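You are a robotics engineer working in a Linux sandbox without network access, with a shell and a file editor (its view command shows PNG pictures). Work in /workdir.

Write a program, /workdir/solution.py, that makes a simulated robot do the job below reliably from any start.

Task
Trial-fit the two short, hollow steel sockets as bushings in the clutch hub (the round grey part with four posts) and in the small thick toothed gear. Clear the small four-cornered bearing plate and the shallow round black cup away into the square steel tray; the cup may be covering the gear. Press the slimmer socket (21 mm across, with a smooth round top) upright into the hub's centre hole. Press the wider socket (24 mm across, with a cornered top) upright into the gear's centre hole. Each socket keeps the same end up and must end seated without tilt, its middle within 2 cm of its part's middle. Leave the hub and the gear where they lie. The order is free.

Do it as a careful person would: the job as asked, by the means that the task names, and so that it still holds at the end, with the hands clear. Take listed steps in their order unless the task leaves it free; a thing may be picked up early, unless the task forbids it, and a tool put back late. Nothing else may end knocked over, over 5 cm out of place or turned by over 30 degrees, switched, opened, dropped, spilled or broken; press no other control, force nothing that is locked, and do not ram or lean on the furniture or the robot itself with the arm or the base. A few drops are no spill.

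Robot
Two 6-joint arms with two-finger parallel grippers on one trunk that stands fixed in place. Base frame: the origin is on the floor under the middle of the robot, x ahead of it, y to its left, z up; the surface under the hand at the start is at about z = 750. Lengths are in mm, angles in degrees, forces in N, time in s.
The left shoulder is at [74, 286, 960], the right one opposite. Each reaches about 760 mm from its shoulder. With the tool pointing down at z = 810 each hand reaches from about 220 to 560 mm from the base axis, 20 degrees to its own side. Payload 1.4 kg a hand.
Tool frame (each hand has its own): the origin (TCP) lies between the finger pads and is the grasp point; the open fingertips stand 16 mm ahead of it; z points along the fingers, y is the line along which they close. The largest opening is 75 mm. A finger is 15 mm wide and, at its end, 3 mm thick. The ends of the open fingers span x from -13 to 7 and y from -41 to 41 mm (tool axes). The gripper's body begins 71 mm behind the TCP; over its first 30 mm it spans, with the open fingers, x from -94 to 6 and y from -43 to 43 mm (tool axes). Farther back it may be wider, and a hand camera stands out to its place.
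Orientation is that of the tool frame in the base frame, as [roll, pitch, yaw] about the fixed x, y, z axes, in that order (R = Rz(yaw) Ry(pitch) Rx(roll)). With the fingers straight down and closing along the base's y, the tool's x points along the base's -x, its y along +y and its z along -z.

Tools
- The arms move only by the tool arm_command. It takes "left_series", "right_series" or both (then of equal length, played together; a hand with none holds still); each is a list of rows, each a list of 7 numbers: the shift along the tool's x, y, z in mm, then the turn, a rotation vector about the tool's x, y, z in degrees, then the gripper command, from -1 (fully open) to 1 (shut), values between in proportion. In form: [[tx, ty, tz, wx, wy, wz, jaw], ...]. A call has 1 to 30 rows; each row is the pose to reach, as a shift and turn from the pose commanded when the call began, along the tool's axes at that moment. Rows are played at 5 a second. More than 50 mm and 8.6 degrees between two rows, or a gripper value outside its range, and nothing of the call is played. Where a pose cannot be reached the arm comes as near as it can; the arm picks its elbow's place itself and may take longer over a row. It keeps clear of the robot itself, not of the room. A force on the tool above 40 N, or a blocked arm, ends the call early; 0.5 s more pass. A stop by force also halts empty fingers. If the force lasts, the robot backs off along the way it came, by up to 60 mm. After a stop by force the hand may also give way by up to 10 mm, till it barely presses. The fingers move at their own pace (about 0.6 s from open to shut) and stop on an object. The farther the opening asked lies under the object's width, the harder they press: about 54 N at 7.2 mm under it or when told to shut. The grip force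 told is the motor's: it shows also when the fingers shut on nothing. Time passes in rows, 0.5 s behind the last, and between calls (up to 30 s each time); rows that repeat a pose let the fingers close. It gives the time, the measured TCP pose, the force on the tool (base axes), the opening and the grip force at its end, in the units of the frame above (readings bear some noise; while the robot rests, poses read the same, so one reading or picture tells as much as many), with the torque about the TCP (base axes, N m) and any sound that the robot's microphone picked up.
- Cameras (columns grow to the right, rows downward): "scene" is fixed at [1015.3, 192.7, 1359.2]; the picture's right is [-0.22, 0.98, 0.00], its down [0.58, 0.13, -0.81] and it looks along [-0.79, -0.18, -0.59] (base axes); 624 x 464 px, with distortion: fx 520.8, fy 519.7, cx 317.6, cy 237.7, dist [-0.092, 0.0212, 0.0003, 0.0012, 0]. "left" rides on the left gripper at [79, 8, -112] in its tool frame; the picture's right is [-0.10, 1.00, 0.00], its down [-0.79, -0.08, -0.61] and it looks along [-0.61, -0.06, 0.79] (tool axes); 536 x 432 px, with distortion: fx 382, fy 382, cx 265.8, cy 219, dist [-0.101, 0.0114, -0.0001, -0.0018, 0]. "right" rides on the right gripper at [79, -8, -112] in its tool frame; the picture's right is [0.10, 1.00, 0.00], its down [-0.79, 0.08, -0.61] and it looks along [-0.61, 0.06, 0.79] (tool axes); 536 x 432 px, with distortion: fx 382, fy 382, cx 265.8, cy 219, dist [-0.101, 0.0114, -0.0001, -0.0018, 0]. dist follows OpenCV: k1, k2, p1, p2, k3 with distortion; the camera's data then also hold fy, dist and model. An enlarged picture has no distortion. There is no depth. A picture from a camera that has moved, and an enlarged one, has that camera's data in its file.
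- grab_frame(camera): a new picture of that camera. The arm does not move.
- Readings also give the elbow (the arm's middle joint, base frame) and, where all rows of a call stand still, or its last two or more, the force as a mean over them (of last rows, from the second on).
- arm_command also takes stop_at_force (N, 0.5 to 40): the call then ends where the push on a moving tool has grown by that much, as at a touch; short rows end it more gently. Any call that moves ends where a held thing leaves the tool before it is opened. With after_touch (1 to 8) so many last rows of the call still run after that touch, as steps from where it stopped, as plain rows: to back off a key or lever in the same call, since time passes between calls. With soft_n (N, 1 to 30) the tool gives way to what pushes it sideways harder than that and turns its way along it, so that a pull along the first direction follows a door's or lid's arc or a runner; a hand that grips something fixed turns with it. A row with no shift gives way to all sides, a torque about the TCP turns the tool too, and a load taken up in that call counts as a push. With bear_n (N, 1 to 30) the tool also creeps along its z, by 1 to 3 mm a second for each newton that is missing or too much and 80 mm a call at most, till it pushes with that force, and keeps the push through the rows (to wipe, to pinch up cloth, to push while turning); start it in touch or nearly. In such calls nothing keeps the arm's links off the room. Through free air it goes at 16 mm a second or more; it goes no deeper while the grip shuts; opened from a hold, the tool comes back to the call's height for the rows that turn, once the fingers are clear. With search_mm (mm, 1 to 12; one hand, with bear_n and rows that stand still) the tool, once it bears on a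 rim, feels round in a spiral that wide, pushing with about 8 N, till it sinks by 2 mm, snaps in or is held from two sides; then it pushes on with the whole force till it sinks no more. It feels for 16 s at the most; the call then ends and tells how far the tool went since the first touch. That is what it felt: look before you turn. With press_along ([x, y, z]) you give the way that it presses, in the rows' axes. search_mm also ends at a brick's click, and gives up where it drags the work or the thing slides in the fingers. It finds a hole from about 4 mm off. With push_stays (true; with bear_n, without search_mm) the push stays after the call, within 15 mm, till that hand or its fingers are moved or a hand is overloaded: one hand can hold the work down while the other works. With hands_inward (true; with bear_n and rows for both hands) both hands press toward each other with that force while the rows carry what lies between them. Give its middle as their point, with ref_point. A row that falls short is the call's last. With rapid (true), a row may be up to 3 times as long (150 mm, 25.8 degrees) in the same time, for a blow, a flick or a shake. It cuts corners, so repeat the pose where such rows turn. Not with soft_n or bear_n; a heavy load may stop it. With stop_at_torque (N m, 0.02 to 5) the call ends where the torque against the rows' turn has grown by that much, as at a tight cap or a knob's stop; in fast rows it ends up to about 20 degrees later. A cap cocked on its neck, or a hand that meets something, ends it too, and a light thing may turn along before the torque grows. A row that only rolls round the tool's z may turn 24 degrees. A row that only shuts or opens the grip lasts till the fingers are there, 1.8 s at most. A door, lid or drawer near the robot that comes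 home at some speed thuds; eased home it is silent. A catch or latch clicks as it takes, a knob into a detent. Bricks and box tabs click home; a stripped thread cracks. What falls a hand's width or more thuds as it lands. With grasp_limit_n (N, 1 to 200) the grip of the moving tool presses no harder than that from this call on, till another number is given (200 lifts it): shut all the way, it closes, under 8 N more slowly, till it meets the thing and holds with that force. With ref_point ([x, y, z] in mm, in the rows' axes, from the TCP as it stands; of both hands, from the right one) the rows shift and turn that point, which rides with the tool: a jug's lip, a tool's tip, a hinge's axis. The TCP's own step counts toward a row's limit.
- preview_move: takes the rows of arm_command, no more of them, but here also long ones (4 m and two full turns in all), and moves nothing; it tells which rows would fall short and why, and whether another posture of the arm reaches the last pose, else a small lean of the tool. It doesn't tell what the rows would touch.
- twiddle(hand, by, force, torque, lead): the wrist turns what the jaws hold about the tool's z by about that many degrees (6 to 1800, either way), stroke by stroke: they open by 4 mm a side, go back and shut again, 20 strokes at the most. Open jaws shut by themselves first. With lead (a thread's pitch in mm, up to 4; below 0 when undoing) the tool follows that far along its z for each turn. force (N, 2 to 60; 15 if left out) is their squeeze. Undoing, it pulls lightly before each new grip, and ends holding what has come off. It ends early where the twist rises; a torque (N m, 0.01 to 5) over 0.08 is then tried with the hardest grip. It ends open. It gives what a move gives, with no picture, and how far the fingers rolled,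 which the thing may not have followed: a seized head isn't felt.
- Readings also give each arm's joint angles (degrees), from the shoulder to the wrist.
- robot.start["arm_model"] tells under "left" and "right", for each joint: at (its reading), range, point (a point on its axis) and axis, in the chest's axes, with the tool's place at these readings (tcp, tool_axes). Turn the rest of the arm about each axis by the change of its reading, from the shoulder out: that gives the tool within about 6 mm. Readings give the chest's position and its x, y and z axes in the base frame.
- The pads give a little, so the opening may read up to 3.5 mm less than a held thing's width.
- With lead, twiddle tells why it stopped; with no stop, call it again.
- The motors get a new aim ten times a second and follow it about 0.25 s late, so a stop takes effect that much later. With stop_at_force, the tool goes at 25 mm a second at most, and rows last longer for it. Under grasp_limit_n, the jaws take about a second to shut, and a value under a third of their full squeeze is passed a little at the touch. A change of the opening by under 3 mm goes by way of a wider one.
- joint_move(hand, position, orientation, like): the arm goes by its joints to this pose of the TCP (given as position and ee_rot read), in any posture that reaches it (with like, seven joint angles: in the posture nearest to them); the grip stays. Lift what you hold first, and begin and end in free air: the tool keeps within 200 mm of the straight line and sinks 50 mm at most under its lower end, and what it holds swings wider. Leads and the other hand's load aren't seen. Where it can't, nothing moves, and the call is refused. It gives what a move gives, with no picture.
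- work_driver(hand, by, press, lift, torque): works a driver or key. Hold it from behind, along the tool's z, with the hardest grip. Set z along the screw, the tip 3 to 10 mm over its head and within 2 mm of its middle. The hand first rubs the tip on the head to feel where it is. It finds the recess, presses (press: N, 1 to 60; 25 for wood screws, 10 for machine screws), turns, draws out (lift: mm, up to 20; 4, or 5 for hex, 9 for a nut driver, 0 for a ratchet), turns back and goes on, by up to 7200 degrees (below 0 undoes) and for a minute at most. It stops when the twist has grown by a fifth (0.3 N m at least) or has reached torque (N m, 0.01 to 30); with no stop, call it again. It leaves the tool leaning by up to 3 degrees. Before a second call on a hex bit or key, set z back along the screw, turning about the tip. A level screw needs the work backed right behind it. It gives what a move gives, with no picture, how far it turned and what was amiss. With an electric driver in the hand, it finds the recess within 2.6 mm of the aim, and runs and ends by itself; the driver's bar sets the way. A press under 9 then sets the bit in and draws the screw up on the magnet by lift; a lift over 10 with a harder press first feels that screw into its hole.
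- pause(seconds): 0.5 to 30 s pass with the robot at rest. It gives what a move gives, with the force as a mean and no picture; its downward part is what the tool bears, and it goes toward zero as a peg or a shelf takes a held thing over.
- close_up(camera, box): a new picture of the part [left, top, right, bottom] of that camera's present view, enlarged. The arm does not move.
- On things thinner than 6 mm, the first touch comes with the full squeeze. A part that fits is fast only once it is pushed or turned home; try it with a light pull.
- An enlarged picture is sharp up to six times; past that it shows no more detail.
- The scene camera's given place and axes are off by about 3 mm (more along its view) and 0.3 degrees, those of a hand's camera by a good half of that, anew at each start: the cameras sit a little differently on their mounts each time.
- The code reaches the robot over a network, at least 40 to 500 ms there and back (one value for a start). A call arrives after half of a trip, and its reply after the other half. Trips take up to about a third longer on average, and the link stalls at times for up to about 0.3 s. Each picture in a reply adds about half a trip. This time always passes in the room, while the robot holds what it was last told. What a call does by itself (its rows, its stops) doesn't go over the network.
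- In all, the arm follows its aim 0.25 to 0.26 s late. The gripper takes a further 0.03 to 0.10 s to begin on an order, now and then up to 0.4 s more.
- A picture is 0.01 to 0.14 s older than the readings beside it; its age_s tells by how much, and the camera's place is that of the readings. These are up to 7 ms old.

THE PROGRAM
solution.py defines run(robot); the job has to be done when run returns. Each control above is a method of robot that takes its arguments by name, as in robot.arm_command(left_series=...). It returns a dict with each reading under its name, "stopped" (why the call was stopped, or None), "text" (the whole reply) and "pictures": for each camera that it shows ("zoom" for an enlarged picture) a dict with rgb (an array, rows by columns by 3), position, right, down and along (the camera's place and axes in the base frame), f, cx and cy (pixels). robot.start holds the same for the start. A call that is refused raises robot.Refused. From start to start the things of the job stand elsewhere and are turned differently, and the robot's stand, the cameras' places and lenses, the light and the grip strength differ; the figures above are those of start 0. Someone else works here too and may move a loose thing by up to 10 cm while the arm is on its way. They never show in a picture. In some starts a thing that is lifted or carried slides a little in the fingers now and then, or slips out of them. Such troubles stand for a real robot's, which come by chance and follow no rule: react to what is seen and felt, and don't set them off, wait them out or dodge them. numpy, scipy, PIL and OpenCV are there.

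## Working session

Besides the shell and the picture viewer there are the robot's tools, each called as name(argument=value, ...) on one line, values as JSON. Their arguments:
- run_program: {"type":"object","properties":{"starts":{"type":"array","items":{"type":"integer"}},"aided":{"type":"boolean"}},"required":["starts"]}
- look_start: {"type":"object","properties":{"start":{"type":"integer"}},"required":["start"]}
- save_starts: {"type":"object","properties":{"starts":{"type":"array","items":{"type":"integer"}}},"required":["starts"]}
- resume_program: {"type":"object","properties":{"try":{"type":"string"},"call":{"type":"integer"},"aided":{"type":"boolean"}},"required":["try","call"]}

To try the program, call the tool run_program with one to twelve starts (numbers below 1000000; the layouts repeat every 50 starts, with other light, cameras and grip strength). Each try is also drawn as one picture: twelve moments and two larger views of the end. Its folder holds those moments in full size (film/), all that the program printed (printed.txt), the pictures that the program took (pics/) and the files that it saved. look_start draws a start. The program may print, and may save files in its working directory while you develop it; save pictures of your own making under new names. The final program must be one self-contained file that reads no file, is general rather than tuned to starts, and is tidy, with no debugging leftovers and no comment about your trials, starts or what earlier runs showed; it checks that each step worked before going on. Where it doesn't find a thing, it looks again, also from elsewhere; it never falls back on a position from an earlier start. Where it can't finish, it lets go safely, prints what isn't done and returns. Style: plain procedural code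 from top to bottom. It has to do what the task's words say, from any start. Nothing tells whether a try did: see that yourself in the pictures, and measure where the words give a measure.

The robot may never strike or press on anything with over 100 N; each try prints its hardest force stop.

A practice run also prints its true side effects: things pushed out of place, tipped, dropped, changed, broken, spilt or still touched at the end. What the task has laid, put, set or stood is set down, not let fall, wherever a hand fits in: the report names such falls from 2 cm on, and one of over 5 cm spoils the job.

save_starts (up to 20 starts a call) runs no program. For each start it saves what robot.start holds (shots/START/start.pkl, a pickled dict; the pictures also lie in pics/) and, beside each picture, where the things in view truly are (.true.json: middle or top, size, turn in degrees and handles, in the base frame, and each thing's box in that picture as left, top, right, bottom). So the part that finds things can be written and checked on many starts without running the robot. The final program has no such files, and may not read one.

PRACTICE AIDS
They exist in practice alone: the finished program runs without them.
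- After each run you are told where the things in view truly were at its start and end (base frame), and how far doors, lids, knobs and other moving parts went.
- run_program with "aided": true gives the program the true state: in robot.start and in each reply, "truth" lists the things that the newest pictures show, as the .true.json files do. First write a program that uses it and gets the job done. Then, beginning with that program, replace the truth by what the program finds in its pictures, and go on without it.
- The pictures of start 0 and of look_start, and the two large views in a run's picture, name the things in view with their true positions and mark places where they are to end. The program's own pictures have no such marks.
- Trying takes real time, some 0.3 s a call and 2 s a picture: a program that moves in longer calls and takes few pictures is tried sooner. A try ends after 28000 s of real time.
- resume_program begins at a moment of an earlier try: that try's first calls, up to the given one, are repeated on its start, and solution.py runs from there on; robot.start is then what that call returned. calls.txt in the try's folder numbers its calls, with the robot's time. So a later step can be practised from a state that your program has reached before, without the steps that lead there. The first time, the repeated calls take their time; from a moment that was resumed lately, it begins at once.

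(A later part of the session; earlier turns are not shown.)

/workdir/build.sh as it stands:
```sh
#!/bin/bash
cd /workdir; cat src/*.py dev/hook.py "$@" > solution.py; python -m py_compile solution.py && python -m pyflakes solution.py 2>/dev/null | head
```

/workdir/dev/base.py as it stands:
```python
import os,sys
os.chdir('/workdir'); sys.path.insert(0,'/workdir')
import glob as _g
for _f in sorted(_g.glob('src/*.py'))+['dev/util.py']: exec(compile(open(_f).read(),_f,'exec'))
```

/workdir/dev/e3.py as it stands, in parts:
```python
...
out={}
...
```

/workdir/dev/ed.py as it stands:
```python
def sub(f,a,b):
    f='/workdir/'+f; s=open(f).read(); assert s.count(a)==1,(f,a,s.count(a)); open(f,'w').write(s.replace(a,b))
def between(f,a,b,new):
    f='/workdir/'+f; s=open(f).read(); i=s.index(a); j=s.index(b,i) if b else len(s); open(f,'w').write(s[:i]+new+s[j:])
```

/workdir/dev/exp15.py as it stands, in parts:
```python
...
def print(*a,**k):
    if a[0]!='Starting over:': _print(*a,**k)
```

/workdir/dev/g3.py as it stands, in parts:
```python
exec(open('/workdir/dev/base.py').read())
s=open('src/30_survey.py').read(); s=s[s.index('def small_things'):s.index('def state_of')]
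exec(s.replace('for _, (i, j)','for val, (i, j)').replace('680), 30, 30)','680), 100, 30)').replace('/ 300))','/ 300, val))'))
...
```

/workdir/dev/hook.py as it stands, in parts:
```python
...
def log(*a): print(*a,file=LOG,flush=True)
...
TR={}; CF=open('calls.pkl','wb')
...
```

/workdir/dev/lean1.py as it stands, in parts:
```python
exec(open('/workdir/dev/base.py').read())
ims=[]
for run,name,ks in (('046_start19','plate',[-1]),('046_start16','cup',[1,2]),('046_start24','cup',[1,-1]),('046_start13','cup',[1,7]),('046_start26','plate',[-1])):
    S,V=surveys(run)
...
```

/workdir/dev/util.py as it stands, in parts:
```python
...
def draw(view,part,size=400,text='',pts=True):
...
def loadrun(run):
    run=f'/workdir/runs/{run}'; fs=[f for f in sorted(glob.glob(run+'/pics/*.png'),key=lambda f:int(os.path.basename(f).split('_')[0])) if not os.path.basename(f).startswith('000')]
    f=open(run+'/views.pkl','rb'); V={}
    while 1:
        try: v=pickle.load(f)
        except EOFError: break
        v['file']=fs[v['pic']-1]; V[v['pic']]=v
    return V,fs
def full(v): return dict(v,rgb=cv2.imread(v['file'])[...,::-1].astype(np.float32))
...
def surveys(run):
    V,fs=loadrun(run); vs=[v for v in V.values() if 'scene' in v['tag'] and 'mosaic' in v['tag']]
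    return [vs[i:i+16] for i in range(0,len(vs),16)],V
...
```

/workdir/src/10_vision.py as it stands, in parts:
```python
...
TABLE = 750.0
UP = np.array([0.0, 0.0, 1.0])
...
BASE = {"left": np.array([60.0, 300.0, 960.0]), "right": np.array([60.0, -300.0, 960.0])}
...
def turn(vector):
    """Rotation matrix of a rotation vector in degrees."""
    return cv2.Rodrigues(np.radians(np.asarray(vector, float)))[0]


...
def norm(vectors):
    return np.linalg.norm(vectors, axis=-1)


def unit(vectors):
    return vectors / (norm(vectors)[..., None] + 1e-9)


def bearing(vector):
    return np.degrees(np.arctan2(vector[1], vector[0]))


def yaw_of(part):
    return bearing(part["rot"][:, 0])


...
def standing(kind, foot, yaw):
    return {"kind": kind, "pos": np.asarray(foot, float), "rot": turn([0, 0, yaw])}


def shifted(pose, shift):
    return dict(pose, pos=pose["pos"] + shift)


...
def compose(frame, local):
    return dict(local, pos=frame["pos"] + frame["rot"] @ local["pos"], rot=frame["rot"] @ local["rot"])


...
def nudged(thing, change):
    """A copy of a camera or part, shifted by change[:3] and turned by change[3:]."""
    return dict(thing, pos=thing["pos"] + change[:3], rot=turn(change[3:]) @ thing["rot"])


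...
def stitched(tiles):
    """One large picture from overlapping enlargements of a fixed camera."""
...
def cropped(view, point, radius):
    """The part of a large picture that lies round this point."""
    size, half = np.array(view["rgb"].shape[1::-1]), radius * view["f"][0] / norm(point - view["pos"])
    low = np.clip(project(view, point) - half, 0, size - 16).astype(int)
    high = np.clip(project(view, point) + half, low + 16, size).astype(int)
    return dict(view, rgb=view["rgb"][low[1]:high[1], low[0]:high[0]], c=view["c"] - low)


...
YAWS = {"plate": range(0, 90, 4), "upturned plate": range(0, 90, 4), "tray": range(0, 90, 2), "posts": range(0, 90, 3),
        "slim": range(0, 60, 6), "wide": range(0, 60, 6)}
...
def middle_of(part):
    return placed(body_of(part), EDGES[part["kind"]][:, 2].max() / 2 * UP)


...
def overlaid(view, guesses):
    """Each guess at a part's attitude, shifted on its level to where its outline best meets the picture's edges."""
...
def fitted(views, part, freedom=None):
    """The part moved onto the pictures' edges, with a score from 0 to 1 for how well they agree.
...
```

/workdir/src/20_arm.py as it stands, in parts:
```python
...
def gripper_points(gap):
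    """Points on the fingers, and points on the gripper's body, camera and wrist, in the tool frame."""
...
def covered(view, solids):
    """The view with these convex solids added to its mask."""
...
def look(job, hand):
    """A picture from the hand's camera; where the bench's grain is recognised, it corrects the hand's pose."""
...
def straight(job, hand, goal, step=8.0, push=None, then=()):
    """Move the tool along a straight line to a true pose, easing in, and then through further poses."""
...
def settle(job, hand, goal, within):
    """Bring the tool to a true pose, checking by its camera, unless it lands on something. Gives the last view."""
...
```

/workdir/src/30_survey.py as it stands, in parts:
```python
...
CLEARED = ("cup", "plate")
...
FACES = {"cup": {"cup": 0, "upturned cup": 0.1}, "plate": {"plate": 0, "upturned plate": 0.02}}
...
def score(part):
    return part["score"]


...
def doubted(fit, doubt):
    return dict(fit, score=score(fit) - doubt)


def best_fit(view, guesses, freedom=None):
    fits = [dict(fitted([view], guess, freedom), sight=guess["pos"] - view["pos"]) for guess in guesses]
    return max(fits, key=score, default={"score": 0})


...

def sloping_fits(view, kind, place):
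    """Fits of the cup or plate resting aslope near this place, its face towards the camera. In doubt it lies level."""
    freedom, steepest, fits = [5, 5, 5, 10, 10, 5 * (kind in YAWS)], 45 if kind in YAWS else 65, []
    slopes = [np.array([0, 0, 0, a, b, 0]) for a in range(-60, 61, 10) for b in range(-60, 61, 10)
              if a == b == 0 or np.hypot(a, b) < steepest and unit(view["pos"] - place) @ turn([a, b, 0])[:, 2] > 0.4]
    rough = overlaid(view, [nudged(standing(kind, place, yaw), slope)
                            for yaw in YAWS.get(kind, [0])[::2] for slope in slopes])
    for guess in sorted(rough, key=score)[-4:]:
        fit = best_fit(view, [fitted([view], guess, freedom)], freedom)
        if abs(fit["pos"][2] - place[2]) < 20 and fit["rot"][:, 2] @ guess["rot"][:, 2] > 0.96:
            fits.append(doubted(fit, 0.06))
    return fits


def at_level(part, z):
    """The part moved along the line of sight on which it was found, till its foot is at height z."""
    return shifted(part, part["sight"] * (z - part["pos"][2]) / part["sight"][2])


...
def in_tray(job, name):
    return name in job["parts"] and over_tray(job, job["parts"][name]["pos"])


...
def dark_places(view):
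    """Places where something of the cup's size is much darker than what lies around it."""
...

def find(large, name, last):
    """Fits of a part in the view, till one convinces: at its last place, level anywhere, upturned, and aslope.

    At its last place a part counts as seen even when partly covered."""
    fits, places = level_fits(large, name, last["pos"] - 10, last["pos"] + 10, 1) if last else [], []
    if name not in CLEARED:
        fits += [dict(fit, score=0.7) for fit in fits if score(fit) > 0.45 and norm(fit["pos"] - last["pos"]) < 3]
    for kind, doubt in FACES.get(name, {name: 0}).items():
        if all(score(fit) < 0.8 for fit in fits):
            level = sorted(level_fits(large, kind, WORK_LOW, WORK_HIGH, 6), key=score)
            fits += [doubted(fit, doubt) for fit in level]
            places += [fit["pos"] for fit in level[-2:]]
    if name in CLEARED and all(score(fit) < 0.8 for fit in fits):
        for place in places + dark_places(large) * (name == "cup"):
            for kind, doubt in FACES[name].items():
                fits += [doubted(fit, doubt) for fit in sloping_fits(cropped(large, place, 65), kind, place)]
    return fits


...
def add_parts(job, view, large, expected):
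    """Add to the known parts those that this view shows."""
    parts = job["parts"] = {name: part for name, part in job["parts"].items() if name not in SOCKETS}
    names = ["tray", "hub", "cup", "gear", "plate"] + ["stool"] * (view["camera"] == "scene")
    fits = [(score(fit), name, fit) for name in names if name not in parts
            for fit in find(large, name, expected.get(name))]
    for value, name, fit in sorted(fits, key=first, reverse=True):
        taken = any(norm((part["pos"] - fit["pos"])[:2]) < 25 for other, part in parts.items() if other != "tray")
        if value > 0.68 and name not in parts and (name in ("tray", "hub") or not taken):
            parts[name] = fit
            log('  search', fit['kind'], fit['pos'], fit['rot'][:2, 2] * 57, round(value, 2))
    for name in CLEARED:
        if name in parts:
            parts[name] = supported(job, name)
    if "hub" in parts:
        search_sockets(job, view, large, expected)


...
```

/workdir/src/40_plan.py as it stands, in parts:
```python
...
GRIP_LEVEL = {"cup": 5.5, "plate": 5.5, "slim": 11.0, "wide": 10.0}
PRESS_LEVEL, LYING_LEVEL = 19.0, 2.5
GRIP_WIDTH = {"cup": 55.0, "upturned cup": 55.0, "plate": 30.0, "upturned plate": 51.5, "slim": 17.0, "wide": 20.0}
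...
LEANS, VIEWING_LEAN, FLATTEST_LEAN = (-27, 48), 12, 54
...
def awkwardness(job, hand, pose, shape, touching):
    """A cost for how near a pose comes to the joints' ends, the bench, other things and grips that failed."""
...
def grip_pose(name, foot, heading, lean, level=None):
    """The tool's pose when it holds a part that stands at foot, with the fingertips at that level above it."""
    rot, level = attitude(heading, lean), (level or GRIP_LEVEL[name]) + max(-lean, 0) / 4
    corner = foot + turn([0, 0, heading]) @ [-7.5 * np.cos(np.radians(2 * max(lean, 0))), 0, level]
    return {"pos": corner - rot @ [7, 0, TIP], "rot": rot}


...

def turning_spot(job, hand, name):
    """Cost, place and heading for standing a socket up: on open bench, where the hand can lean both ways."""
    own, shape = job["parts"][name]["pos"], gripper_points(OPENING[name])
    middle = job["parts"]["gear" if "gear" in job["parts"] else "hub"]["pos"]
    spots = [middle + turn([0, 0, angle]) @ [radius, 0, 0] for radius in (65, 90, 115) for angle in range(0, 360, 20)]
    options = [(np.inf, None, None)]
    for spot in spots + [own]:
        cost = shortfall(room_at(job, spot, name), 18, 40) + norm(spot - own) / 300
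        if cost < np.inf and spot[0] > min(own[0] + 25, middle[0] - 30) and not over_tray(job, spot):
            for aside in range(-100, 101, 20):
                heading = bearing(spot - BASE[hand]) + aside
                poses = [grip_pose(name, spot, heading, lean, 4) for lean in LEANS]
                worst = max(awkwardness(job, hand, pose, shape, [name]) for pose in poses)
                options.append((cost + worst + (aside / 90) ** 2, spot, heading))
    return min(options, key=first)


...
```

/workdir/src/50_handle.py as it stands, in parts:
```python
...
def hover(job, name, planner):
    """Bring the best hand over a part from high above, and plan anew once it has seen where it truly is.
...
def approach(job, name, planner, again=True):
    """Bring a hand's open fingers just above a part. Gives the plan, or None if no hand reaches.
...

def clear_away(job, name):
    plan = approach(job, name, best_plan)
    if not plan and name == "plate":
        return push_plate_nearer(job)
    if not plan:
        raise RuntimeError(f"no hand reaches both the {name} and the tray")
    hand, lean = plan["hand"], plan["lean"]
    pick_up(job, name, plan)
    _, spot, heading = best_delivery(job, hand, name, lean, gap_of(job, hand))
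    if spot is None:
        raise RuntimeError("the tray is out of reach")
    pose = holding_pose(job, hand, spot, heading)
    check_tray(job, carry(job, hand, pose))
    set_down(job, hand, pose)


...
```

View /workdir/v/a.png

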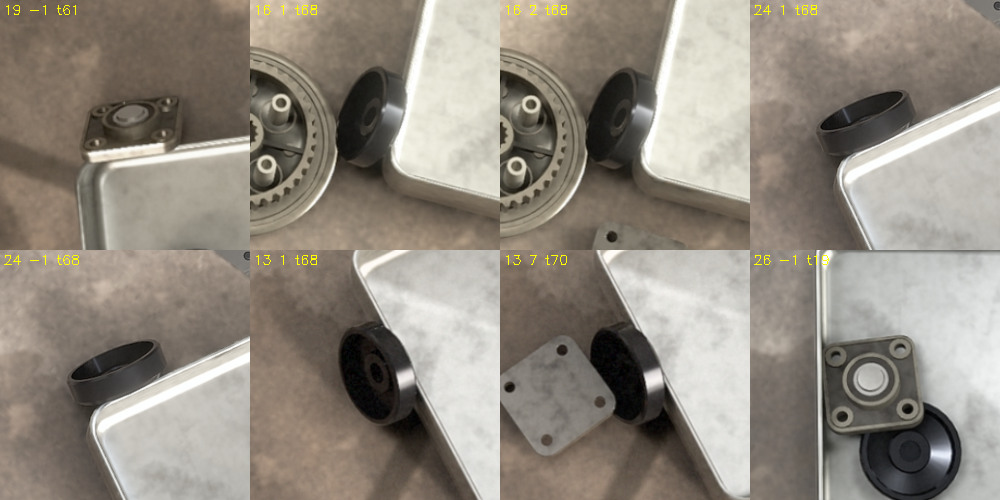

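```bash
cd /workdir && cat > dev/lean2.py <<'E'
exec(open('/workdir/dev/base.py').read())
src=open('src/30_survey.py').read(); i=src.index('def sloping_fits'); j=src.index('def at_level')
exec(src[i:j].replace('45 if kind in YAWS else 65','65'))
for run,name,ks in (('046_start19','plate',[-1]),('046_start16','cup',[1,2]),('046_start24','cup',[1,-1,-2,-3]),('046_start13','cup',[1,7]),('046_start26','plate',[-1])):
    S,V=surveys(run)
    for k in ks:
        large=stitched([full(v) for v in S[k]]); t=S[k][-1]['truth'][name]; p=np.array(t['centre'],float)
        t0=time.time(); fits=sorted(find(large,name,None),key=score)[::-1]
        print(run,k,name,p,t['tilt'],'%.0fs'%(time.time()-t0),[(f['kind'][0],middle_of(f).round(),round(np.degrees(np.arccos(min(1,f['rot'][2,2])))),round(score(f),2)) for f in fits[:3]])
        f=max(sloping_fits(cropped(large,p,65),name,p-7*UP),key=score,default=None)
        if f: print('     seeded',middle_of(f).round(),round(score(f),2))
E
python dev/lean2.py | sed 's/array//g'
```

```text
046_start19 -1 plate [504. 262. 776.] 61 24s [('p', ([557.,  79., 756.]), 0, 0.54), ('u', ([565.,  81., 772.]), 31, 0.52), ('p', ([558.,  77., 773.]), 42, 0.5)]
046_start16 1 cup [401. 166. 778.] 68 4s [('c', ([ 403., -112.,  750.]), 14, 0.8), ('c', ([ 402., -113.,  745.]), 19, 0.79), ('c', ([ 406., -114.,  765.]), 0, 0.72)]
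     seeded [395. 164. 774.] 0.81
046_start16 2 cup [400. 166. 777.] 68 4s [('c', ([ 403., -112.,  749.]), 13, 0.8), ('c', ([ 406., -114.,  765.]), 0, 0.72), ('u', ([ 394., -116.,  744.]), 52, 0.72)]
     seeded [394. 164. 774.] 0.8
046_start24 1 cup [359. 117. 778.] 68 4s [('c', ([ 410., -169.,  742.]), 19, 0.75), ('c', ([ 410., -168.,  742.]), 19, 0.75), ('c', ([ 410., -166.,  751.]), 21, 0.72)]
     seeded [367. 118. 794.] 0.5
046_start24 -1 cup [359. 117. 778.] 68 5s [('c', ([ 409., -168.,  745.]), 13, 0.75), ('c', ([ 410., -169.,  742.]), 20, 0.75), ('c', ([ 410., -168.,  743.]), 20, 0.74)]
     seeded [366. 118. 790.] 0.51
046_start24 -2 cup [359. 117. 778.] 68 5s [('c', ([ 410., -169.,  742.]), 20, 0.75), ('c', ([ 410., -169.,  742.]), 20, 0.75), ('c', ([ 409., -168.,  745.]), 13, 0.75)]
     seeded [366. 118. 789.] 0.51
046_start24 -3 cup [359. 117. 778.] 68 5s [('c', ([ 409., -169.,  742.]), 19, 0.76), ('c', ([ 408., -166.,  748.]), 19, 0.76), ('c', ([ 410., -169.,  742.]), 19, 0.75)]
     seeded [367. 118. 795.] 0.51
046_start13 1 cup [476. 177. 778.] 68 4s [('c', ([472., 178., 771.]), 68, 0.86), ('c', ([472., 178., 773.]), 68, 0.86), ('c', ([ 459., -160.,  757.]), 11, 0.72)]
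     seeded [472. 178. 772.] 0.86
046_start13 7 cup [482. 183. 778.] 70 4s [('c', ([ 459., -160.,  756.]), 12, 0.73), ('c', ([ 459., -159.,  757.]), 12, 0.73), ('c', ([ 457., -157.,  765.]), 0, 0.72)]
     seeded [477. 184. 767.] 0.6
046_start26 -1 plate [345. 155. 770.] 19 5s [('p', ([347., 153., 756.]), 0, 0.86), ('p', ([465.,  26., 756.]), 0, 0.66), ('p', ([348., 157., 756.]), 0, 0.58)]
     seeded [350. 153. 773.] 0.87
```

```bash
cd /workdir && cat > /tmp/e.py <<'E'
exec(open('/workdir/dev/ed.py').read())
f='src/30_survey.py'
between(f,'def sloping_fits','def at_level','''def slopes(kind, place):
    """The ways in which the cup or plate can rest aslope at this place."""
    tilts = [[0, 0, 0, a, b, 0] for a in range(-60, 61, 10) for b in range(-60, 61, 10)]
    return [nudged(standing(kind, place, yaw), tilt) for yaw in YAWS.get(kind, [0])[::2]
            for tilt in np.array(tilts) if norm(tilt) < (45 if kind in YAWS else 65)]


def leanings(kind, tray):
    """For places all round the tray, the ways in which the cup or plate can lean on its wall from outside."""
    walls = [dict(tray, rot=tray["rot"] @ turn([0, 0, side])) for side in range(0, 360, 90)]
    return [[compose(wall, {"kind": kind, "pos": np.array([93, along, 24]), "rot": turn([0, tilt, 0])})
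             for tilt in (60, 68)] for wall in walls for along in range(-70, 71, 35)]


def sloping_fits(view, guesses):
    """Fits of the cup or plate from guesses at one place that face the camera. In doubt it lies level."""
    place, freedom, fits = guesses[0]["pos"], [5, 5, 5, 10, 10, 5 * (guesses[0]["kind"] in YAWS)], []
    guesses = [guess for guess in guesses if unit(view["pos"] - place) @ guess["rot"][:, 2] > 0.4]
    view = cropped(view, place, 65) if "hidden" not in view else view
    for guess in sorted(overlaid(view, guesses) if guesses else [], key=score)[-4:]:
        fit = best_fit(view, [fitted([view], guess, freedom)], freedom)
        if abs(fit["pos"][2] - place[2]) < 20 and fit["rot"][:, 2] @ guess["rot"][:, 2] > 0.96:
            fits.append(doubted(fit, 0.06))
    return fits


''')
E
python /tmp/e.py; cat > dev/lean2.py <<'E'
exec(open('/workdir/dev/base.py').read())
def views(run):
    V,fs=loadrun(run); out=[]; cur=[]
    for v in V.values():
        if 'mosaic' in v['tag']:
            cur.append(v)
            if len(cur)==(16 if 'scene' in v['tag'] else 9): out.append(cur); cur=[]
    return out
for run,name in (('046_start19','plate'),('046_start19','cup'),('046_start16','cup'),('046_start24','cup'),('046_start13','cup'),('046_start26','cup')):
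    S=views(run); seen=set()
    for s in S:
        t=s[-1]['truth'][name]; p=np.array(t['centre'],float); key=(tuple(s[0]['pos']//60),tuple(p//4))
        if not 50<t['tilt']<130 or key in seen: continue
        seen.add(key)
        tr=[x[-1]['parts']['tray'] for x in S if 'tray' in x[-1]['parts']]
        tr=tr[0] if tr else [v['parts']['tray'] for v in loadrun(run)[0].values() if 'tray' in v['parts']][0]
        large=stitched([full(v) for v in s]); t0=time.time()
        fits=sorted([doubted(f,d) for kind,d in FACES[name].items() for g in leanings(kind,tr) for f in sloping_fits(large,g)],key=score)[::-1]
        good=[f for f in fits if norm(middle_of(f)-p)<25]; bad=[f for f in fits if norm(middle_of(f)-p)>=25]
        print(run[-2:],s[0]['tag'].split()[1],name,'%.0fs'%(time.time()-t0),[(f['kind'][0],(middle_of(f)-p).round(),round(np.degrees(np.arccos(min(1,f['rot'][2,2]))))-t['tilt'],round(score(f),2)) for f in good[:1]],'bad',[(f['kind'][0],round(score(f),2)) for f in bad[:1]])
E
python dev/lean2.py | sed 's/array//g'
```

```text
19 scene plate 1s [] bad [('u', 0.28)]
19 left plate 1s [] bad [('u', 0.28)]
19 right plate 1s [('u', ([-11., -11.,   1.]), 6, 0.11)] bad [('u', 0.29)]
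19 left plate 1s [] bad [('u', 0.28)]
19 right plate 0s [] bad [('p', -0.06)]
19 left plate 0s [('p', ([-15.,  -0.,   1.]), -1, -0.06)] bad [('u', 0.09)]
19 right plate 1s [('p', ([-1.,  3., -2.]), 2, 0.74)] bad [('p', 0.27)]
19 scene cup 1s [('c', ([-5., 11., 12.]), -1, 0.47)] bad [('c', 0.37)]
19 scene cup 1s [('c', ([ -3.,  -2., -11.]), 2, 0.79)] bad [('u', 0.38)]
16 scene cup 1s [('c', ([-6., -2., -2.]), 1, 0.81)] bad [('c', 0.23)]
16 left cup 0s [('c', ([-5., -3., -2.]), 0, 0.68)] bad [('c', 0.25)]
16 right cup 1s [('c', ([-5., -0., -1.]), -2, 0.64)] bad [('c', 0.13)]
16 left cup 0s [] bad [('c', -0.06)]
16 right cup 0s [] bad [('c', -0.06)]
16 left cup 1s [('c', ([-4., -2., -3.]), -1, 0.62)] bad [('c', 0.22)]
16 right cup 1s [('c', ([-6., -2., -0.]), 0, 0.65)] bad [('c', 0.16)]
16 right cup 1s [('c', ([-4., -0., -0.]), -1, 0.66)] bad [('c', 0.14)]
16 right cup 0s [] bad [('c', -0.06)]
16 scene cup 1s [('c', ([ 0., -5., 17.]), 1, 0.78)] bad [('c', 0.23)]
16 left cup 0s [('c', ([-2., -3., -5.]), 0, 0.73)] bad [('c', 0.25)]
16 right cup 1s [('c', ([-6., -1.,  1.]), -2, 0.67)] bad [('c', 0.51)]
16 left cup 1s [] bad [('c', -0.06)]
16 right cup 0s [] bad [('c', -0.06)]
16 left cup 1s [('c', ([-3., -2., -3.]), -1, 0.64)] bad [('c', 0.21)]
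16 right cup 1s [('c', ([-5., -1., -0.]), -1, 0.69)] bad [('c', 0.2)]
24 scene cup 1s [] bad [('c', 0.26)]
24 left cup 0s [] bad [('c', 0.23)]
24 right cup 1s [('c', ([ 2., -6.,  1.]), -17, 0.56)] bad [('c', 0.13)]
24 left cup 0s [] bad [('c', -0.06)]
24 right cup 0s [] bad [('c', -0.06)]
24 left cup 1s [('c', ([ 5., -6., -5.]), 0, 0.81)] bad [('c', 0.31)]
24 right cup 0s [] bad [('c', -0.06)]
24 left cup 0s [] bad [('c', -0.06)]
13 scene cup 1s [('c', ([-4.,  1., -7.]), 0, 0.86)] bad [('c', 0.31)]
13 scene cup 1s [('c', ([-4.,  0., -7.]), 0, 0.86)] bad [('c', 0.31)]
13 left cup 1s [] bad [('c', 0.18)]
13 right cup 1s [('c', ([15., -1.,  9.]), -12, 0.15)] bad [('u', 0.2)]
13 left cup 1s [] bad [('c', 0.23)]
13 right cup 0s [('c', ([16.,  2., -1.]), -2, -0.06)] bad [('c', -0.06)]
13 left cup 0s [] bad [('c', 0.11)]
13 right cup 1s [('c', ([-6., -4.,  8.]), -2, 0.49)] bad [('u', 0.22)]
26 scene cup 1s [('c', ([  3.,  -2., -11.]), 1, 0.86)] bad [('c', 0.29)]
26 scene cup 1s [('c', ([  3.,  -2., -11.]), 1, 0.81)] bad [('u', 0.23)]
```

```bash
cd /workdir && cat > /tmp/e.py <<'E'
exec(open('/workdir/dev/ed.py').read())
f='src/30_survey.py'
between(f,'def slopes','def at_level','''def facing(view, part):
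    return unit(view["pos"] - part["pos"]) @ part["rot"][:, 2]


def free_fits(view, guesses):
    """Fits of the cup or plate, free in height and slope, from the best of these guesses at one place."""
    freedom, fits = [5, 5, 5, 10, 10, 5 * (guesses[0]["kind"] in YAWS)], []
    for guess in sorted(overlaid(view, guesses), key=score)[-4:]:
        fit = best_fit(view, [fitted([view], guess, freedom)], freedom)
        if abs((fit["pos"] - guess["pos"])[2]) < 20 and fit["rot"][:, 2] @ guess["rot"][:, 2] > 0.96:
            fits.append(fit)
    return fits


def sloping_fits(view, kind, place):
    """Fits of the cup or plate resting aslope near this place, its face towards the camera. In doubt it lies level."""
    steepest = 45 if kind in YAWS else 65
    slopes = [np.array([0, 0, 0, a, b, 0]) for a in range(-60, 61, 10) for b in range(-60, 61, 10)
              if np.hypot(a, b) < steepest]
    guesses = [nudged(standing(kind, place, yaw), slope) for yaw in YAWS.get(kind, [0])[::2] for slope in slopes]
    guesses = [guess for guess in guesses if facing(view, guess) > 0.4 or guess["rot"][2, 2] > 0.999]
    return [doubted(fit, 0.06) for fit in free_fits(view, guesses)]


def leaning_fits(view, kind, tray):
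    """Fits of the cup or plate leaning on the tray's wall from outside."""
    fits = []
    for side, along in itertools.product(range(0, 360, 90), range(-70, 71, 35)):
        wall, foot = standing("tray", tray["pos"], yaw_of(tray) + side), np.array([93, along, 24])
        guesses = [compose(wall, {"kind": kind, "pos": foot, "rot": turn([0, tilt, 0])}) for tilt in (60, 64, 68)]
        if facing(view, guesses[0]) > 0.25:
            fits += free_fits(cropped(view, guesses[0]["pos"], 65), guesses)
    return fits


''')
E
python /tmp/e.py; sed -i 's/for g in leanings(kind,tr) for f in sloping_fits(large,g)/for f in leaning_fits(large,kind,tr)/' dev/lean2.py;  python dev/lean2.py | sed 's/array//g' | grep -v '\[\] bad'
```

```text
19 left plate 1s [('p', ([-4., -1.,  1.]), 3, 0.69)] bad [('u', 0.34)]
19 right plate 1s [('p', ([ -0., -15.,  -2.]), 5, 0.17)] bad [('u', 0.35)]
19 left plate 1s [('p', ([-15.,  -1.,   0.]), 7, 0.0)] bad [('u', 0.15)]
19 right plate 2s [('p', ([-1.,  3., -2.]), 2, 0.8)] bad [('p', 0.33)]
19 scene cup 3s [('c', ([-3., -2., -8.]), 2, 0.83)] bad [('c', 0.56)]
19 scene cup 3s [('c', ([ -3.,  -2., -11.]), 2, 0.85)] bad [('c', 0.48)]
16 scene cup 2s [('c', ([-6., -2., -2.]), 1, 0.87)] bad [('u', 0.68)]
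16 left cup 1s [('c', ([ -0.,  -5., -11.]), 0, 0.79)] bad [('c', 0.36)]
16 right cup 1s [('c', ([-5., -0., -1.]), -2, 0.7)] bad [('c', 0.22)]
16 left cup 1s [('c', ([-4., -2., -3.]), -1, 0.68)] bad [('c', 0.28)]
16 right cup 1s [('c', ([-6., -2., -0.]), 0, 0.71)] bad [('c', 0.22)]
16 right cup 1s [('c', ([-4., -0., -1.]), -1, 0.72)] bad [('c', 0.2)]
16 scene cup 2s [('c', ([ 0., -5., 17.]), 1, 0.84)] bad [('u', 0.67)]
16 left cup 1s [('c', ([-3., -3., -5.]), 0, 0.8)] bad [('c', 0.37)]
16 right cup 1s [('c', ([-6., -1.,  1.]), -2, 0.73)] bad [('c', 0.57)]
16 left cup 1s [('c', ([-3., -2., -3.]), -1, 0.7)] bad [('c', 0.27)]
16 right cup 1s [('c', ([-5., -1., -0.]), -1, 0.75)] bad [('c', 0.26)]
24 scene cup 2s [('c', ([ -2.,  -7., -20.]), 1, 0.8)] bad [('c', 0.53)]
24 left cup 1s [('c', ([ 5., -8., -8.]), 1, 0.78)] bad [('c', 0.37)]
24 right cup 2s [('c', ([ 2., -6.,  1.]), -17, 0.62)] bad [('c', 0.4)]
24 left cup 1s [('c', ([ 5., -6., -4.]), 0, 0.88)] bad [('c', 0.37)]
24 left cup 1s [('c', ([ 5., -8., -7.]), 1, 0.76)] bad [('c', 0.38)]
13 scene cup 1s [('c', ([-4.,  1., -7.]), 0, 0.92)] bad [('c', 0.37)]
13 scene cup 1s [('c', ([-4.,  0., -7.]), 0, 0.92)] bad [('c', 0.37)]
13 right cup 1s [('c', ([15., -1.,  8.]), -12, 0.21)] bad [('u', 0.26)]
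13 right cup 0s [('c', ([16.,  2., -1.]), -2, 0.0)] bad [('c', 0.0)]
13 right cup 2s [('c', ([-13., -12.,  12.]), 0, 0.63)] bad [('c', 0.62)]
26 scene cup 3s [('c', ([  3.,  -2., -11.]), 1, 0.92)] bad [('u', 0.6)]
26 scene cup 3s [('c', ([  3.,  -2., -11.]), 1, 0.87)] bad [('u', 0.67)]
```

```bash
cd /workdir && cat > dev/lean3.py <<'E'
exec(open('/workdir/dev/base.py').read())
S,V=surveys('046_start19'); large=stitched([full(v) for v in S[-1]]); t=S[-1][-1]['truth']['plate']; p=np.array(t['centre'],float)
tr=[v['parts']['tray'] for v in V.values() if 'tray' in v['parts']]
print(large['pos'],t,[(x['pos'],yaw_of(x)) for x in (tr[0],tr[-1])],(p-tr[-1]['pos'])@tr[-1]['rot'])
fits=sorted(leaning_fits(large,'plate',tr[-1]),key=score)[::-1]
print([(middle_of(f),score(f)) for f in fits[:3]])
for side in range(0,360,90): print(side,unit(large['pos']-p)@turn([0,0,yaw_of(tr[-1])+side])@turn([0,60,0])[:,2])
E
python dev/lean3.py
```

```text
[ 350.3  248.5 1756.3] {'name': 'clutch lifter plate', 'centre': [504.0, 262.0, 776.0], 'size': [68.0, 68.0, 12.0], 'yaw': -14.0, 'tilt': 61, 'foot_top_z': [731.0, 821.0]} [(array([428.11, 345.33, 750.  ]), np.float64(12.037872820193478)), (array([427.73, 345.96, 750.  ]), np.float64(11.551125627353318))] [ 57.91 -97.53  26.  ]
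[(array([418.67, 425.22, 772.21]), 0.6506895228152193), (array([339.01, 383.83, 778.74]), 0.5938177105226639), (array([338.73, 384.69, 774.21]), 0.563835484735647)]
0 0.3601453797078222
90 0.5092358591279579
180 0.6276939180274008
270 0.47860343860726523
```

```bash
cd /workdir && cat > /tmp/e.py <<'E'
exec(open('/workdir/dev/ed.py').read())
f='src/30_survey.py'
between(f,'def facing','def at_level','''def facing(view, part):
    return unit(view["pos"] - part["pos"]) @ part["rot"][:, 2]


def free_fits(view, guesses):
    """Fits of the cup or plate, free in height and slope, from guesses at one place. In doubt it lies level."""
    freedom, fits = [5, 5, 5, 10, 10, 5 * (guesses[0]["kind"] in YAWS)], []
    for guess in sorted(overlaid(view, guesses), key=score)[-4:]:
        fit = best_fit(view, [fitted([view], guess, freedom)], freedom)
        if abs((fit["pos"] - guess["pos"])[2]) < 20 and fit["rot"][:, 2] @ guess["rot"][:, 2] > 0.96:
            fits.append(doubted(fit, 0.06))
    return fits


def sloping_fits(view, kind, place):
    """Fits of the cup or plate resting aslope near this place, its face towards the camera."""
    slopes = [np.array([0, 0, 0, a, b, 0]) for a in range(-60, 61, 10) for b in range(-60, 61, 10)
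              if 0 < np.hypot(a, b) < (45 if kind in YAWS else 65)]
    level = [standing(kind, place, yaw) for yaw in YAWS.get(kind, [0])[::2]]
    aslope = [nudged(guess, slope) for guess in level for slope in slopes]
    return free_fits(view, level + [guess for guess in aslope if facing(view, guess) > 0.4])


def leaning_fits(view, kind, tray):
    """Fits of the cup or plate leaning on the tray's wall from outside."""
    fits = []
    for side, along in itertools.product(yaw_of(tray) + np.r_[0:360:90], range(-70, 71, 35)):
        foot = tray["pos"] + turn([0, 0, side]) @ [93, along, 24]
        guesses = [{"kind": kind, "pos": foot, "rot": turn([0, 0, side + skew]) @ turn([0, tilt, 0])}
                   for skew in range(-16, 17, 4) for tilt in (60, 64, 68)]
        if guesses := [guess for guess in guesses if facing(view, guess) > 0.25]:
            fits += free_fits(cropped(view, foot, 65), guesses)
    return fits


''')
sub(f,'''def find(large, name, last):
    """Fits of a part in the view, till one convinces: at its last place, level anywhere, upturned, and aslope.

    At its last place a part counts as seen even when partly covered."""
''','''def find(large, name, expected):
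    """Fits of a part in the view, till one convinces: at its last place, level anywhere, upturned, and aslope.

    At its last place a part counts as seen even when partly covered."""
    last = expected.get(name)
''')
sub(f,'''        for place in places + dark_places(large) * (name == "cup"):
            for kind, doubt in FACES[name].items():
                fits += [doubted(fit, doubt) for fit in sloping_fits(cropped(large, place, 65), kind, place)]
''','''        places += dark_places(large) * (name == "cup")
        for kind, doubt in FACES[name].items():
            aslope = [fit for place in places for fit in sloping_fits(cropped(large, place, 65), kind, place)]
            leaning = leaning_fits(large, kind, expected["tray"]) if "tray" in expected else []
            fits += [doubted(fit, doubt) for fit in aslope + leaning]
''')
sub(f,'find(large, name, expected.get(name))','find(large, name, expected)')
f='src/40_plan.py'
sub(f,'def turning_spot','''def best_tipping(job, name, hands):
    """The hand, pose and shift with which shut fingers tip over a part that leans on the tray's rim, or None."""
    part, shape = job["parts"][name], gripper_points(0)
    way = unit(part["rot"][:, 2] * [1, 1, 0])
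    start, shift = np.r_[part["pos"][:2], TABLE] - 35 * way, 80 * way
    plans = [(np.inf, None)]
    for hand, aside, lean in itertools.product(hands, (0, -25, 25), range(0, LEANS[1] + 1, 6)):
        pose = grip_pose(name, start, bearing(start - BASE[hand]) + aside, lean, TIPPING_LEVEL)
        cost = max(awkwardness(job, hand, shifted(pose, travel), shape, [name]) for travel in np.linspace(0, shift, 5))
        plans.append((cost + ((lean - 18) / 30) ** 2, {"hand": hand, "shift": shift, "pose": pose}))
    log('  tipping', min(plans, key=first)[0], {k: v for k, v in (min(plans, key=first)[1] or {}).items() if k != 'pose'})
    return min(plans, key=first)[1]


def turning_spot''')
sub(f,'PRESS_LEVEL, LYING_LEVEL = 19.0, 2.5','PRESS_LEVEL, LYING_LEVEL, TIPPING_LEVEL = 19.0, 2.5, 44.5')
f='src/50_handle.py'
sub(f,'''def clear_away(job, name):
    plan = approach(job, name, best_plan)
''','''def tip_over(job, name):
    """Lay a part flat that leans on the tray too steeply for a grip."""
    plan = hover(job, name, best_tipping)
    if not plan:
        raise RuntimeError(f"no hand reaches the leaning {name}")
    hand = plan["hand"]
    job[hand]["gap"] = 0
    for height in (25, 0):
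        settle(job, hand, shifted(plan["pose"], height * UP), 2)
    for travel in np.linspace(0, plan["shift"], 4)[1:]:
        straight(job, hand, shifted(plan["pose"], travel), 4)
        look(job, hand)


def clear_away(job, name):
    plan = approach(job, name, best_plan)
    if not plan and job["parts"][name]["rot"][2, 2] < 0.7:
        return tip_over(job, name)
''')
E
python /tmp/e.py;  python dev/lean2.py | sed 's/array//g' | grep -E 'scene|plate'; grep -n "find(" dev/*.py | cut -c1-120
```

```text
19 scene plate 6s [('u', ([-5.,  3., -3.]), 1, 0.55)] bad [('p', 0.48)]
19 left plate 2s [('p', ([-4., -1.,  1.]), 2, 0.63)] bad [('u', 0.47)]
19 right plate 3s [('u', ([-11.,  -8.,   2.]), 7, 0.15)] bad [('u', 0.26)]
19 left plate 3s [('p', ([-15.,  14.,   0.]), 6, 0.42)] bad [('u', 0.61)]
19 right plate 1s [] bad [('p', -0.06)]
19 left plate 2s [('p', ([-14.,   0.,   1.]), -1, -0.06)] bad [('u', 0.09)]
19 right plate 3s [('p', ([-1.,  3., -3.]), 2, 0.74)] bad [('u', 0.34)]
19 scene cup 5s [('c', ([-3., -2., -8.]), 2, 0.77)] bad [('c', 0.5)]
19 scene cup 5s [('c', ([ -3.,  -2., -10.]), 2, 0.79)] bad [('u', 0.48)]
16 scene cup 4s [('c', ([-6., -3., -2.]), 1, 0.81)] bad [('c', 0.53)]
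16 scene cup 4s [('c', ([-1., -4., 12.]), 1, 0.78)] bad [('u', 0.46)]
24 scene cup 4s [('c', ([ 7.,  5., -2.]), -4, 0.51)] bad [('c', 0.48)]
13 scene cup 3s [('c', ([-4.,  1., -6.]), 0, 0.86)] bad [('c', 0.46)]
13 scene cup 3s [('c', ([-4.,  0., -7.]), 0, 0.86)] bad [('c', 0.5)]
26 scene cup 5s [('c', ([  3.,  -2., -10.]), 1, 0.86)] bad [('u', 0.49)]
26 scene cup 5s [('c', ([  3.,  -2., -10.]), 2, 0.81)] bad [('u', 0.52)]
dev/f2.py:17:            F=find(large,n,{}); t=time.time()-t
```

```bash
cd /workdir && cat > dev/lean3.py <<'E'
exec(open('/workdir/dev/base.py').read())
ims=[]
for run,name in (('046_start19','plate'),('046_start24','cup')):
    S,V=surveys(run); large=stitched([full(v) for v in S[-1]]); t=S[-1][-1]['truth'][name]; p=np.array(t['centre'],float)
    tray=[v['parts']['tray'] for v in V.values() if 'tray' in v['parts']][-1]
    for side, along in itertools.product(yaw_of(tray) + np.r_[0:360:90], range(-70, 71, 35)):
        foot = tray["pos"] + turn([0, 0, side]) @ [93, along, 24]
        if norm(foot-p)<22:
            guesses = [{"kind": name, "pos": foot, "rot": turn([0, 0, side + skew]) @ turn([0, tilt, 0]),'k':(skew,tilt)} for skew in range(-16, 17, 4) for tilt in (60, 64, 68)]
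            view=cropped(large,foot,65); print(facing(view,guesses[13]))
            for g in sorted(overlaid(view,guesses),key=score)[-2:]:
                fr=[5,5,5,10,10,5]; f=best_fit(view,[fitted([view],g,fr)],fr)
                print(g['k'],g['pos']-foot,score(g),f['pos']-foot,score(f))
                ims+=[draw(view,f,250)]
cv2.imwrite('v/a.png',np.hstack(ims[:4]))
E
python dev/lean3.py
```

```text
0.42050420820293793
(0, 64) [-15.07  -3.09   0.  ] 0.3590795397758484 [ -7.35  -2.4  -46.99] 0.665794549746305
(0, 60) [-14.88  -5.09   0.  ] 0.402324914932251 [ -7.97  -3.89 -44.74] 0.7007627986302787
0.29578864147885503
(-4, 68) [19.07 -7.59  0.  ] 0.5207229852676392 [ 15.66  -8.78 -15.16] 0.8057514331999944
(0, 68) [19.7 -8.4  0. ] 0.6067445278167725 [ 15.61  -8.79 -15.36] 0.8065314965996446
0.29737461819763666
(-4, 68) [-11.56   8.04   0.  ] 0.546949565410614 [-15.39   7.39 -15.23] 0.8055170722721895
(0, 68) [-11.56   8.04   0.  ] 0.6068472862243652 [-15.67   7.27 -16.6 ] 0.8073644004563206
```

View /workdir/v/a.png

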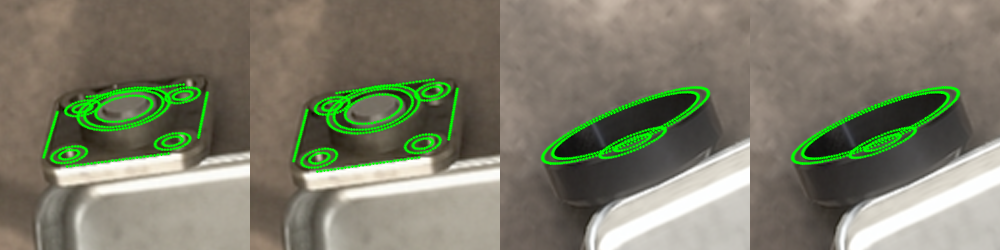

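```bash
cd /workdir && cat > /tmp/e.py <<'E'
exec(open('/workdir/dev/ed.py').read())
f='src/30_survey.py'
sub(f,'''def free_fits(view, guesses):
    """Fits of the cup or plate, free in height and slope, from guesses at one place. In doubt it lies level."""
    freedom, fits = [5, 5, 5, 10, 10, 5 * (guesses[0]["kind"] in YAWS)], []''','''def free_fits(view, guesses, rise):
    """Fits of the cup or plate from guesses at one place, free to tilt and to rise so far. In doubt it lies level."""
    freedom, fits = [5, 5, rise, 10, 10, 5 * (guesses[0]["kind"] in YAWS)], []''')
sub(f,'facing(view, guess) > 0.4])','facing(view, guess) > 0.4], 5)')
sub(f,'free_fits(cropped(view, foot, 65), guesses)','free_fits(cropped(view, foot, 65), guesses, 0)')
sub(f,'for skew in range(-16, 17, 4) for tilt in (60, 64, 68)]','for skew in range(-12, 13, 4) for tilt in range(52, 69, 4)]')
E
python /tmp/e.py;  python dev/lean2.py | sed 's/array//g' | grep -E 'scene|plate'
```

```text
19 scene plate 6s [('u', ([-4.,  3.,  1.]), 1, 0.67)] bad [('p', 0.53)]
19 left plate 3s [('p', ([-3., -1.,  0.]), 2, 0.63)] bad [('u', 0.31)]
19 right plate 2s [('u', ([-10.,  -7.,   0.]), 6, 0.14)] bad [('u', 0.29)]
19 left plate 4s [('p', ([-10.,  14.,   1.]), 1, 0.45)] bad [('u', 0.61)]
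19 right plate 1s [] bad [('p', -0.06)]
19 left plate 2s [('p', ([-14.,  -0.,   0.]), 3, -0.06)] bad [('u', 0.11)]
19 right plate 3s [('p', ([-3., -1.,  0.]), 3, 0.74)] bad [('u', 0.34)]
19 scene cup 4s [('c', ([-3., -2., -2.]), 2, 0.77)] bad [('c', 0.58)]
19 scene cup 4s [('c', ([-3., -2., -2.]), 2, 0.79)] bad [('c', 0.57)]
16 scene cup 3s [('c', ([-6., -3., -2.]), 1, 0.81)] bad [('c', 0.58)]
16 scene cup 4s [('c', ([-5., -2., -1.]), 0, 0.78)] bad [('c', 0.58)]
24 scene cup 5s [('c', ([ 8.,  5., -1.]), -5, 0.51)] bad [('c', 0.56)]
13 scene cup 5s [('c', ([-3.,  1., -2.]), 1, 0.86)] bad [('c', 0.55)]
13 scene cup 5s [('c', ([-3.,  0., -1.]), 1, 0.86)] bad [('c', 0.55)]
26 scene cup 5s [('c', ([ 3., -2., -0.]), 1, 0.86)] bad [('c', 0.64)]
26 scene cup 5s [('c', ([ 4., -2., -2.]), 2, 0.8)] bad [('c', 0.64)]
```

```bash
cd /workdir && cat > /tmp/e.py <<'E'
exec(open('/workdir/dev/ed.py').read())
f='src/30_survey.py'
sub(f,'facing(view, guess) > 0.25]','facing(view, guess) > 0.15]')
sub(f,'find(large, name, expected)]','find(large, name, {**expected, **parts})]')
E
python /tmp/e.py; cat > dev/exp16.py <<'E'
# practice only
ORDER=('cup','plate')
_survey=survey
def survey(job):
    _survey(job); P=job['parts']
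    for n in CLEARED:
        if n in TR and not (in_tray(job,n) and TR[n]['centre'][2]<763): log('SURVEY',n,np.array(TR[n]['centre'],int),TR[n]['tilt'],'seen',(middle_of(P[n]).round(),P[n]['kind'][0],round(np.degrees(np.arccos(min(1,P[n]['rot'][2,2]))))) if n in P else None)
_print=print
def print(*a,**k):
    if a[0]!='Starting over:': _print(*a,**k)
E
./build.sh dev/exp16.py; for s in 13 19 24; do grep -A14 -m3 "test drop" runs/046_start$s/log.txt | grep -E "#|drop" | cut -c1-60 | awk '/drop/{print l; print} {l=$0} END{print l}'; done
```

```text
TROUBLE test drop 4
    #61 t121 l 2 [132.7, 571.2, 1003.4] F [-1.3, -6.7, -3.0]
TROUBLE test drop 4
    #179 t346 l 2 [133.3, 573.6, 1005.8] F [0.3, -0.5, 0.1] 
TROUBLE test drop 19
    #282 t531 l 22 [310.5, 179.6, 1011.4] F [-3.0, 1.9, -1.9

TROUBLE test drop 14
    #55 t109 l 28 [131.0, 570.8, 1011.3] F [1.9, 6.7, 3.3] g
TROUBLE test drop 19
    #105 t201 l 5 [133.9, 573.2, 1005.8] F [1.4, 2.8, 2.4] g
TROUBLE test drop 9
    #223 t435 l 22 [311.9, 181.6, 1011.6] F [0.5, 1.1, 1.1] 

TROUBLE test drop 19
    #79 t162 l 22 [315.9, 185.5, 1007.6] F [0.7, 1.6, -0.3] 
TROUBLE test drop 23
    #664 t1588 l 22 [312.3, 179.4, 1012.2] F [2.3, 0.0, 3.1]
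TROUBLE test drop 5
    #724 t1708 l 22 [316.4, 182.8, 1005.9] F [-0.4, 0.3, -2.
```

```bash
cd /workdir && for s in 13 19 24; do grep -B3 -m3 "test drop" runs/046_start$s/log.txt | grep -E "#|drop" | cut -c1-60 | awk '/drop/{print l; print} {l=$0}'; done
```

```text
    #58 t111 l 3 [467.6, 190.3, 815.5] F [0.8, -1.5, -1.4] g
TROUBLE test drop 4
    #176 t335 l 3 [484.9, 175.6, 825.4] F [0.2, -1.2, -2.4] 
TROUBLE test drop 4
    #258 t478 r 3 [462.4, 167.9, 856.0] F [-3.4, -4.1, 0.4] 
TROUBLE test drop 19
    #53 t101 l 3 [409.5, 243.8, 823.8] F [2.6, -1.4, -1.9] g
TROUBLE test drop 14
    #102 t191 l 3 [409.9, 230.1, 816.9] F [0.4, 0.4, -0.7] g
TROUBLE test drop 19
    #199 t381 l 3 [473.5, 263.7, 825.4] F [2.1, -0.4, -2.4] 
TROUBLE test drop 9
    #54 t104 r 3 [347.0, 122.7, 828.3] F [0.5, -1.1, 0.2] ga
TROUBLE test drop 19
    #640 t1533 r 3 [410.0, 121.6, 838.4] F [0.2, -0.2, -2.0]
TROUBLE test drop 23
    #700 t1656 l 3 [416.5, 151.7, 817.6] F [1.5, -0.9, -1.5]
TROUBLE test drop 5
```

resume_program(try="046_start13", call=58, aided=true)

```text
start 13: the program ran to its end; ended at 525 s after 232 calls; force stops 0; side effects: none; picture: runs/047_start13/film.png
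truly, at the start (base frame, mm): clutch lifter plate middle [650.0, -31.0, 756.0], turned -90.0 degrees; steel soaking tray middle [425.0, 262.0, 770.0], turned -50.0 degrees; socket middle [516.0, 67.0, 764.0], turned -39.0 degrees; clutch hub middle [512.0, -23.0, 766.0], turned -98.0 degrees; oil spinner cup middle [460.0, -160.0, 772.0], turned -90.0 degrees; socket middle [386.0, -128.0, 764.0], turned 153.0 degrees; primary drive gear middle [460.0, -160.0, 757.0], turned -90.0 degrees; used clutch spring middle [688.0, -157.0, 762.0], turned -123.0 degrees; wire brush middle [365.0, -520.0, 770.0], turned 88.0 degrees; used clutch spring middle [698.0, -141.0, 762.0], turned -123.0 degrees; used clutch spring middle [708.0, -125.0, 762.0], turned -123.0 degrees; low round stool middle [666.0, 303.0, 833.0], turned -90.0 degrees
truly, at the end (base frame, mm): clutch lifter plate middle [427.0, 239.0, 760.0], turned -85.0 degrees; steel soaking tray middle [432.0, 291.0, 770.0], turned -48.0 degrees; socket middle [516.0, 67.0, 764.0], turned -39.0 degrees; clutch hub middle [512.0, -23.0, 766.0], turned -98.0 degrees; oil spinner cup middle [456.0, 315.0, 761.0], turned 180.0 degrees; socket middle [386.0, -128.0, 764.0], turned 153.0 degrees; primary drive gear middle [460.0, -160.0, 757.0], turned -90.0 degrees; wire brush middle [365.0, -520.0, 770.0], turned 88.0 degrees; blue plastic scraper middle [474.0, -494.0, 761.0], turned 85.0 degrees; oily grey rag middle [390.0, -800.0, 758.0], its own corners [[451.0, -723.0, 751.0], [485.0, -812.0, 751.0], [361.0, -906.0, 751.0], [301.0, -789.0, 749.0]], 72% lying open
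All done.
real 482 s, cpu 214, calls 232, pics 159
```

resume_program(try="046_start24", call=54, aided=true)

```text
start 24: the program ran to its end; ended at 450 s after 187 calls; force stops 0; side effects: none; picture: runs/048_start24/film.png
truly, at the start (base frame, mm): clutch lifter plate middle [600.0, -31.0, 756.0], turned -90.0 degrees; steel soaking tray middle [356.0, 229.0, 770.0], turned 153.0 degrees; socket middle [335.0, -11.0, 764.0], turned -36.0 degrees; clutch hub middle [510.0, -20.0, 766.0], turned -90.0 degrees; oil spinner cup middle [410.0, -160.0, 772.0], turned -90.0 degrees; socket middle [386.0, -305.0, 764.0], turned 118.0 degrees; primary drive gear middle [410.0, -160.0, 757.0], turned -90.0 degrees; wire brush middle [315.0, -520.0, 770.0], turned 88.0 degrees; used clutch spring middle [638.0, -157.0, 762.0], turned -123.0 degrees; used clutch spring middle [648.0, -141.0, 762.0], turned -123.0 degrees; used clutch spring middle [658.0, -125.0, 762.0], turned -123.0 degrees
truly, at the end (base frame, mm): clutch lifter plate middle [307.0, 212.0, 760.0], turned -48.0 degrees; steel soaking tray middle [356.0, 229.0, 770.0], turned 153.0 degrees; socket middle [335.0, -11.0, 764.0], turned -36.0 degrees; clutch hub middle [509.0, -20.0, 766.0], turned -90.0 degrees; oil spinner cup middle [385.0, 215.0, 761.0], turned 20.0 degrees; socket middle [386.0, -305.0, 764.0], turned 118.0 degrees; primary drive gear middle [410.0, -160.0, 757.0], turned -90.0 degrees; wire brush middle [315.0, -520.0, 770.0], turned 88.0 degrees; blue plastic scraper middle [424.0, -494.0, 761.0], turned 85.0 degrees; oily grey rag middle [340.0, -800.0, 758.0], its own corners [[401.0, -723.0, 751.0], [435.0, -812.0, 751.0], [311.0, -906.0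, 751.0], [251.0, -789.0, 749.0]], 72% lying open
All done.
real 375 s, cpu 144, calls 187, pics 136
```

resume_program(try="046_start19", call=199, aided=true)

```text
start 19: the program ran to its end; ended at 571 s after 74 calls; force stops 0; side effects: none; picture: runs/049_start19/film.png
truly, at the start (base frame, mm): clutch lifter plate middle [595.0, 192.0, 756.0], turned -12.0 degrees; steel soaking tray middle [432.0, 348.0, 770.0], turned 102.0 degrees; socket middle [358.0, 28.0, 764.0], turned -18.0 degrees; clutch hub middle [560.0, 80.0, 766.0], turned -90.0 degrees; oil spinner cup middle [460.0, -60.0, 772.0], turned -90.0 degrees; socket middle [473.0, -146.0, 764.0], turned -134.0 degrees; primary drive gear middle [460.0, -60.0, 757.0], turned -90.0 degrees; wire brush middle [365.0, -420.0, 770.0], turned 88.0 degrees
truly, at the end (base frame, mm): clutch lifter plate middle [504.0, 262.0, 776.0], turned -14.0 degrees; steel soaking tray middle [432.0, 349.0, 770.0], turned 102.0 degrees; socket middle [358.0, 28.0, 764.0], turned -18.0 degrees; clutch hub middle [560.0, 80.0, 766.0], turned -90.0 degrees; oil spinner cup middle [463.0, 355.0, 761.0], turned 39.0 degrees; socket middle [473.0, -146.0, 764.0], turned -134.0 degrees; primary drive gear middle [460.0, -60.0, 757.0], turned -90.0 degrees; wire brush middle [365.0, -420.0, 770.0], turned 88.0 degrees; oily grey rag middle [390.0, -700.0, 758.0], its own corners [[451.0, -623.0, 751.0], [485.0, -712.0, 751.0], [361.0, -806.0, 751.0], [301.0, -689.0, 749.0]], 72% lying open; blue plastic scraper middle [474.0, -394.0, 761.0], turned 85.0 degrees
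All done.
real 271 s, cpu 156, calls 74, pics 67
```

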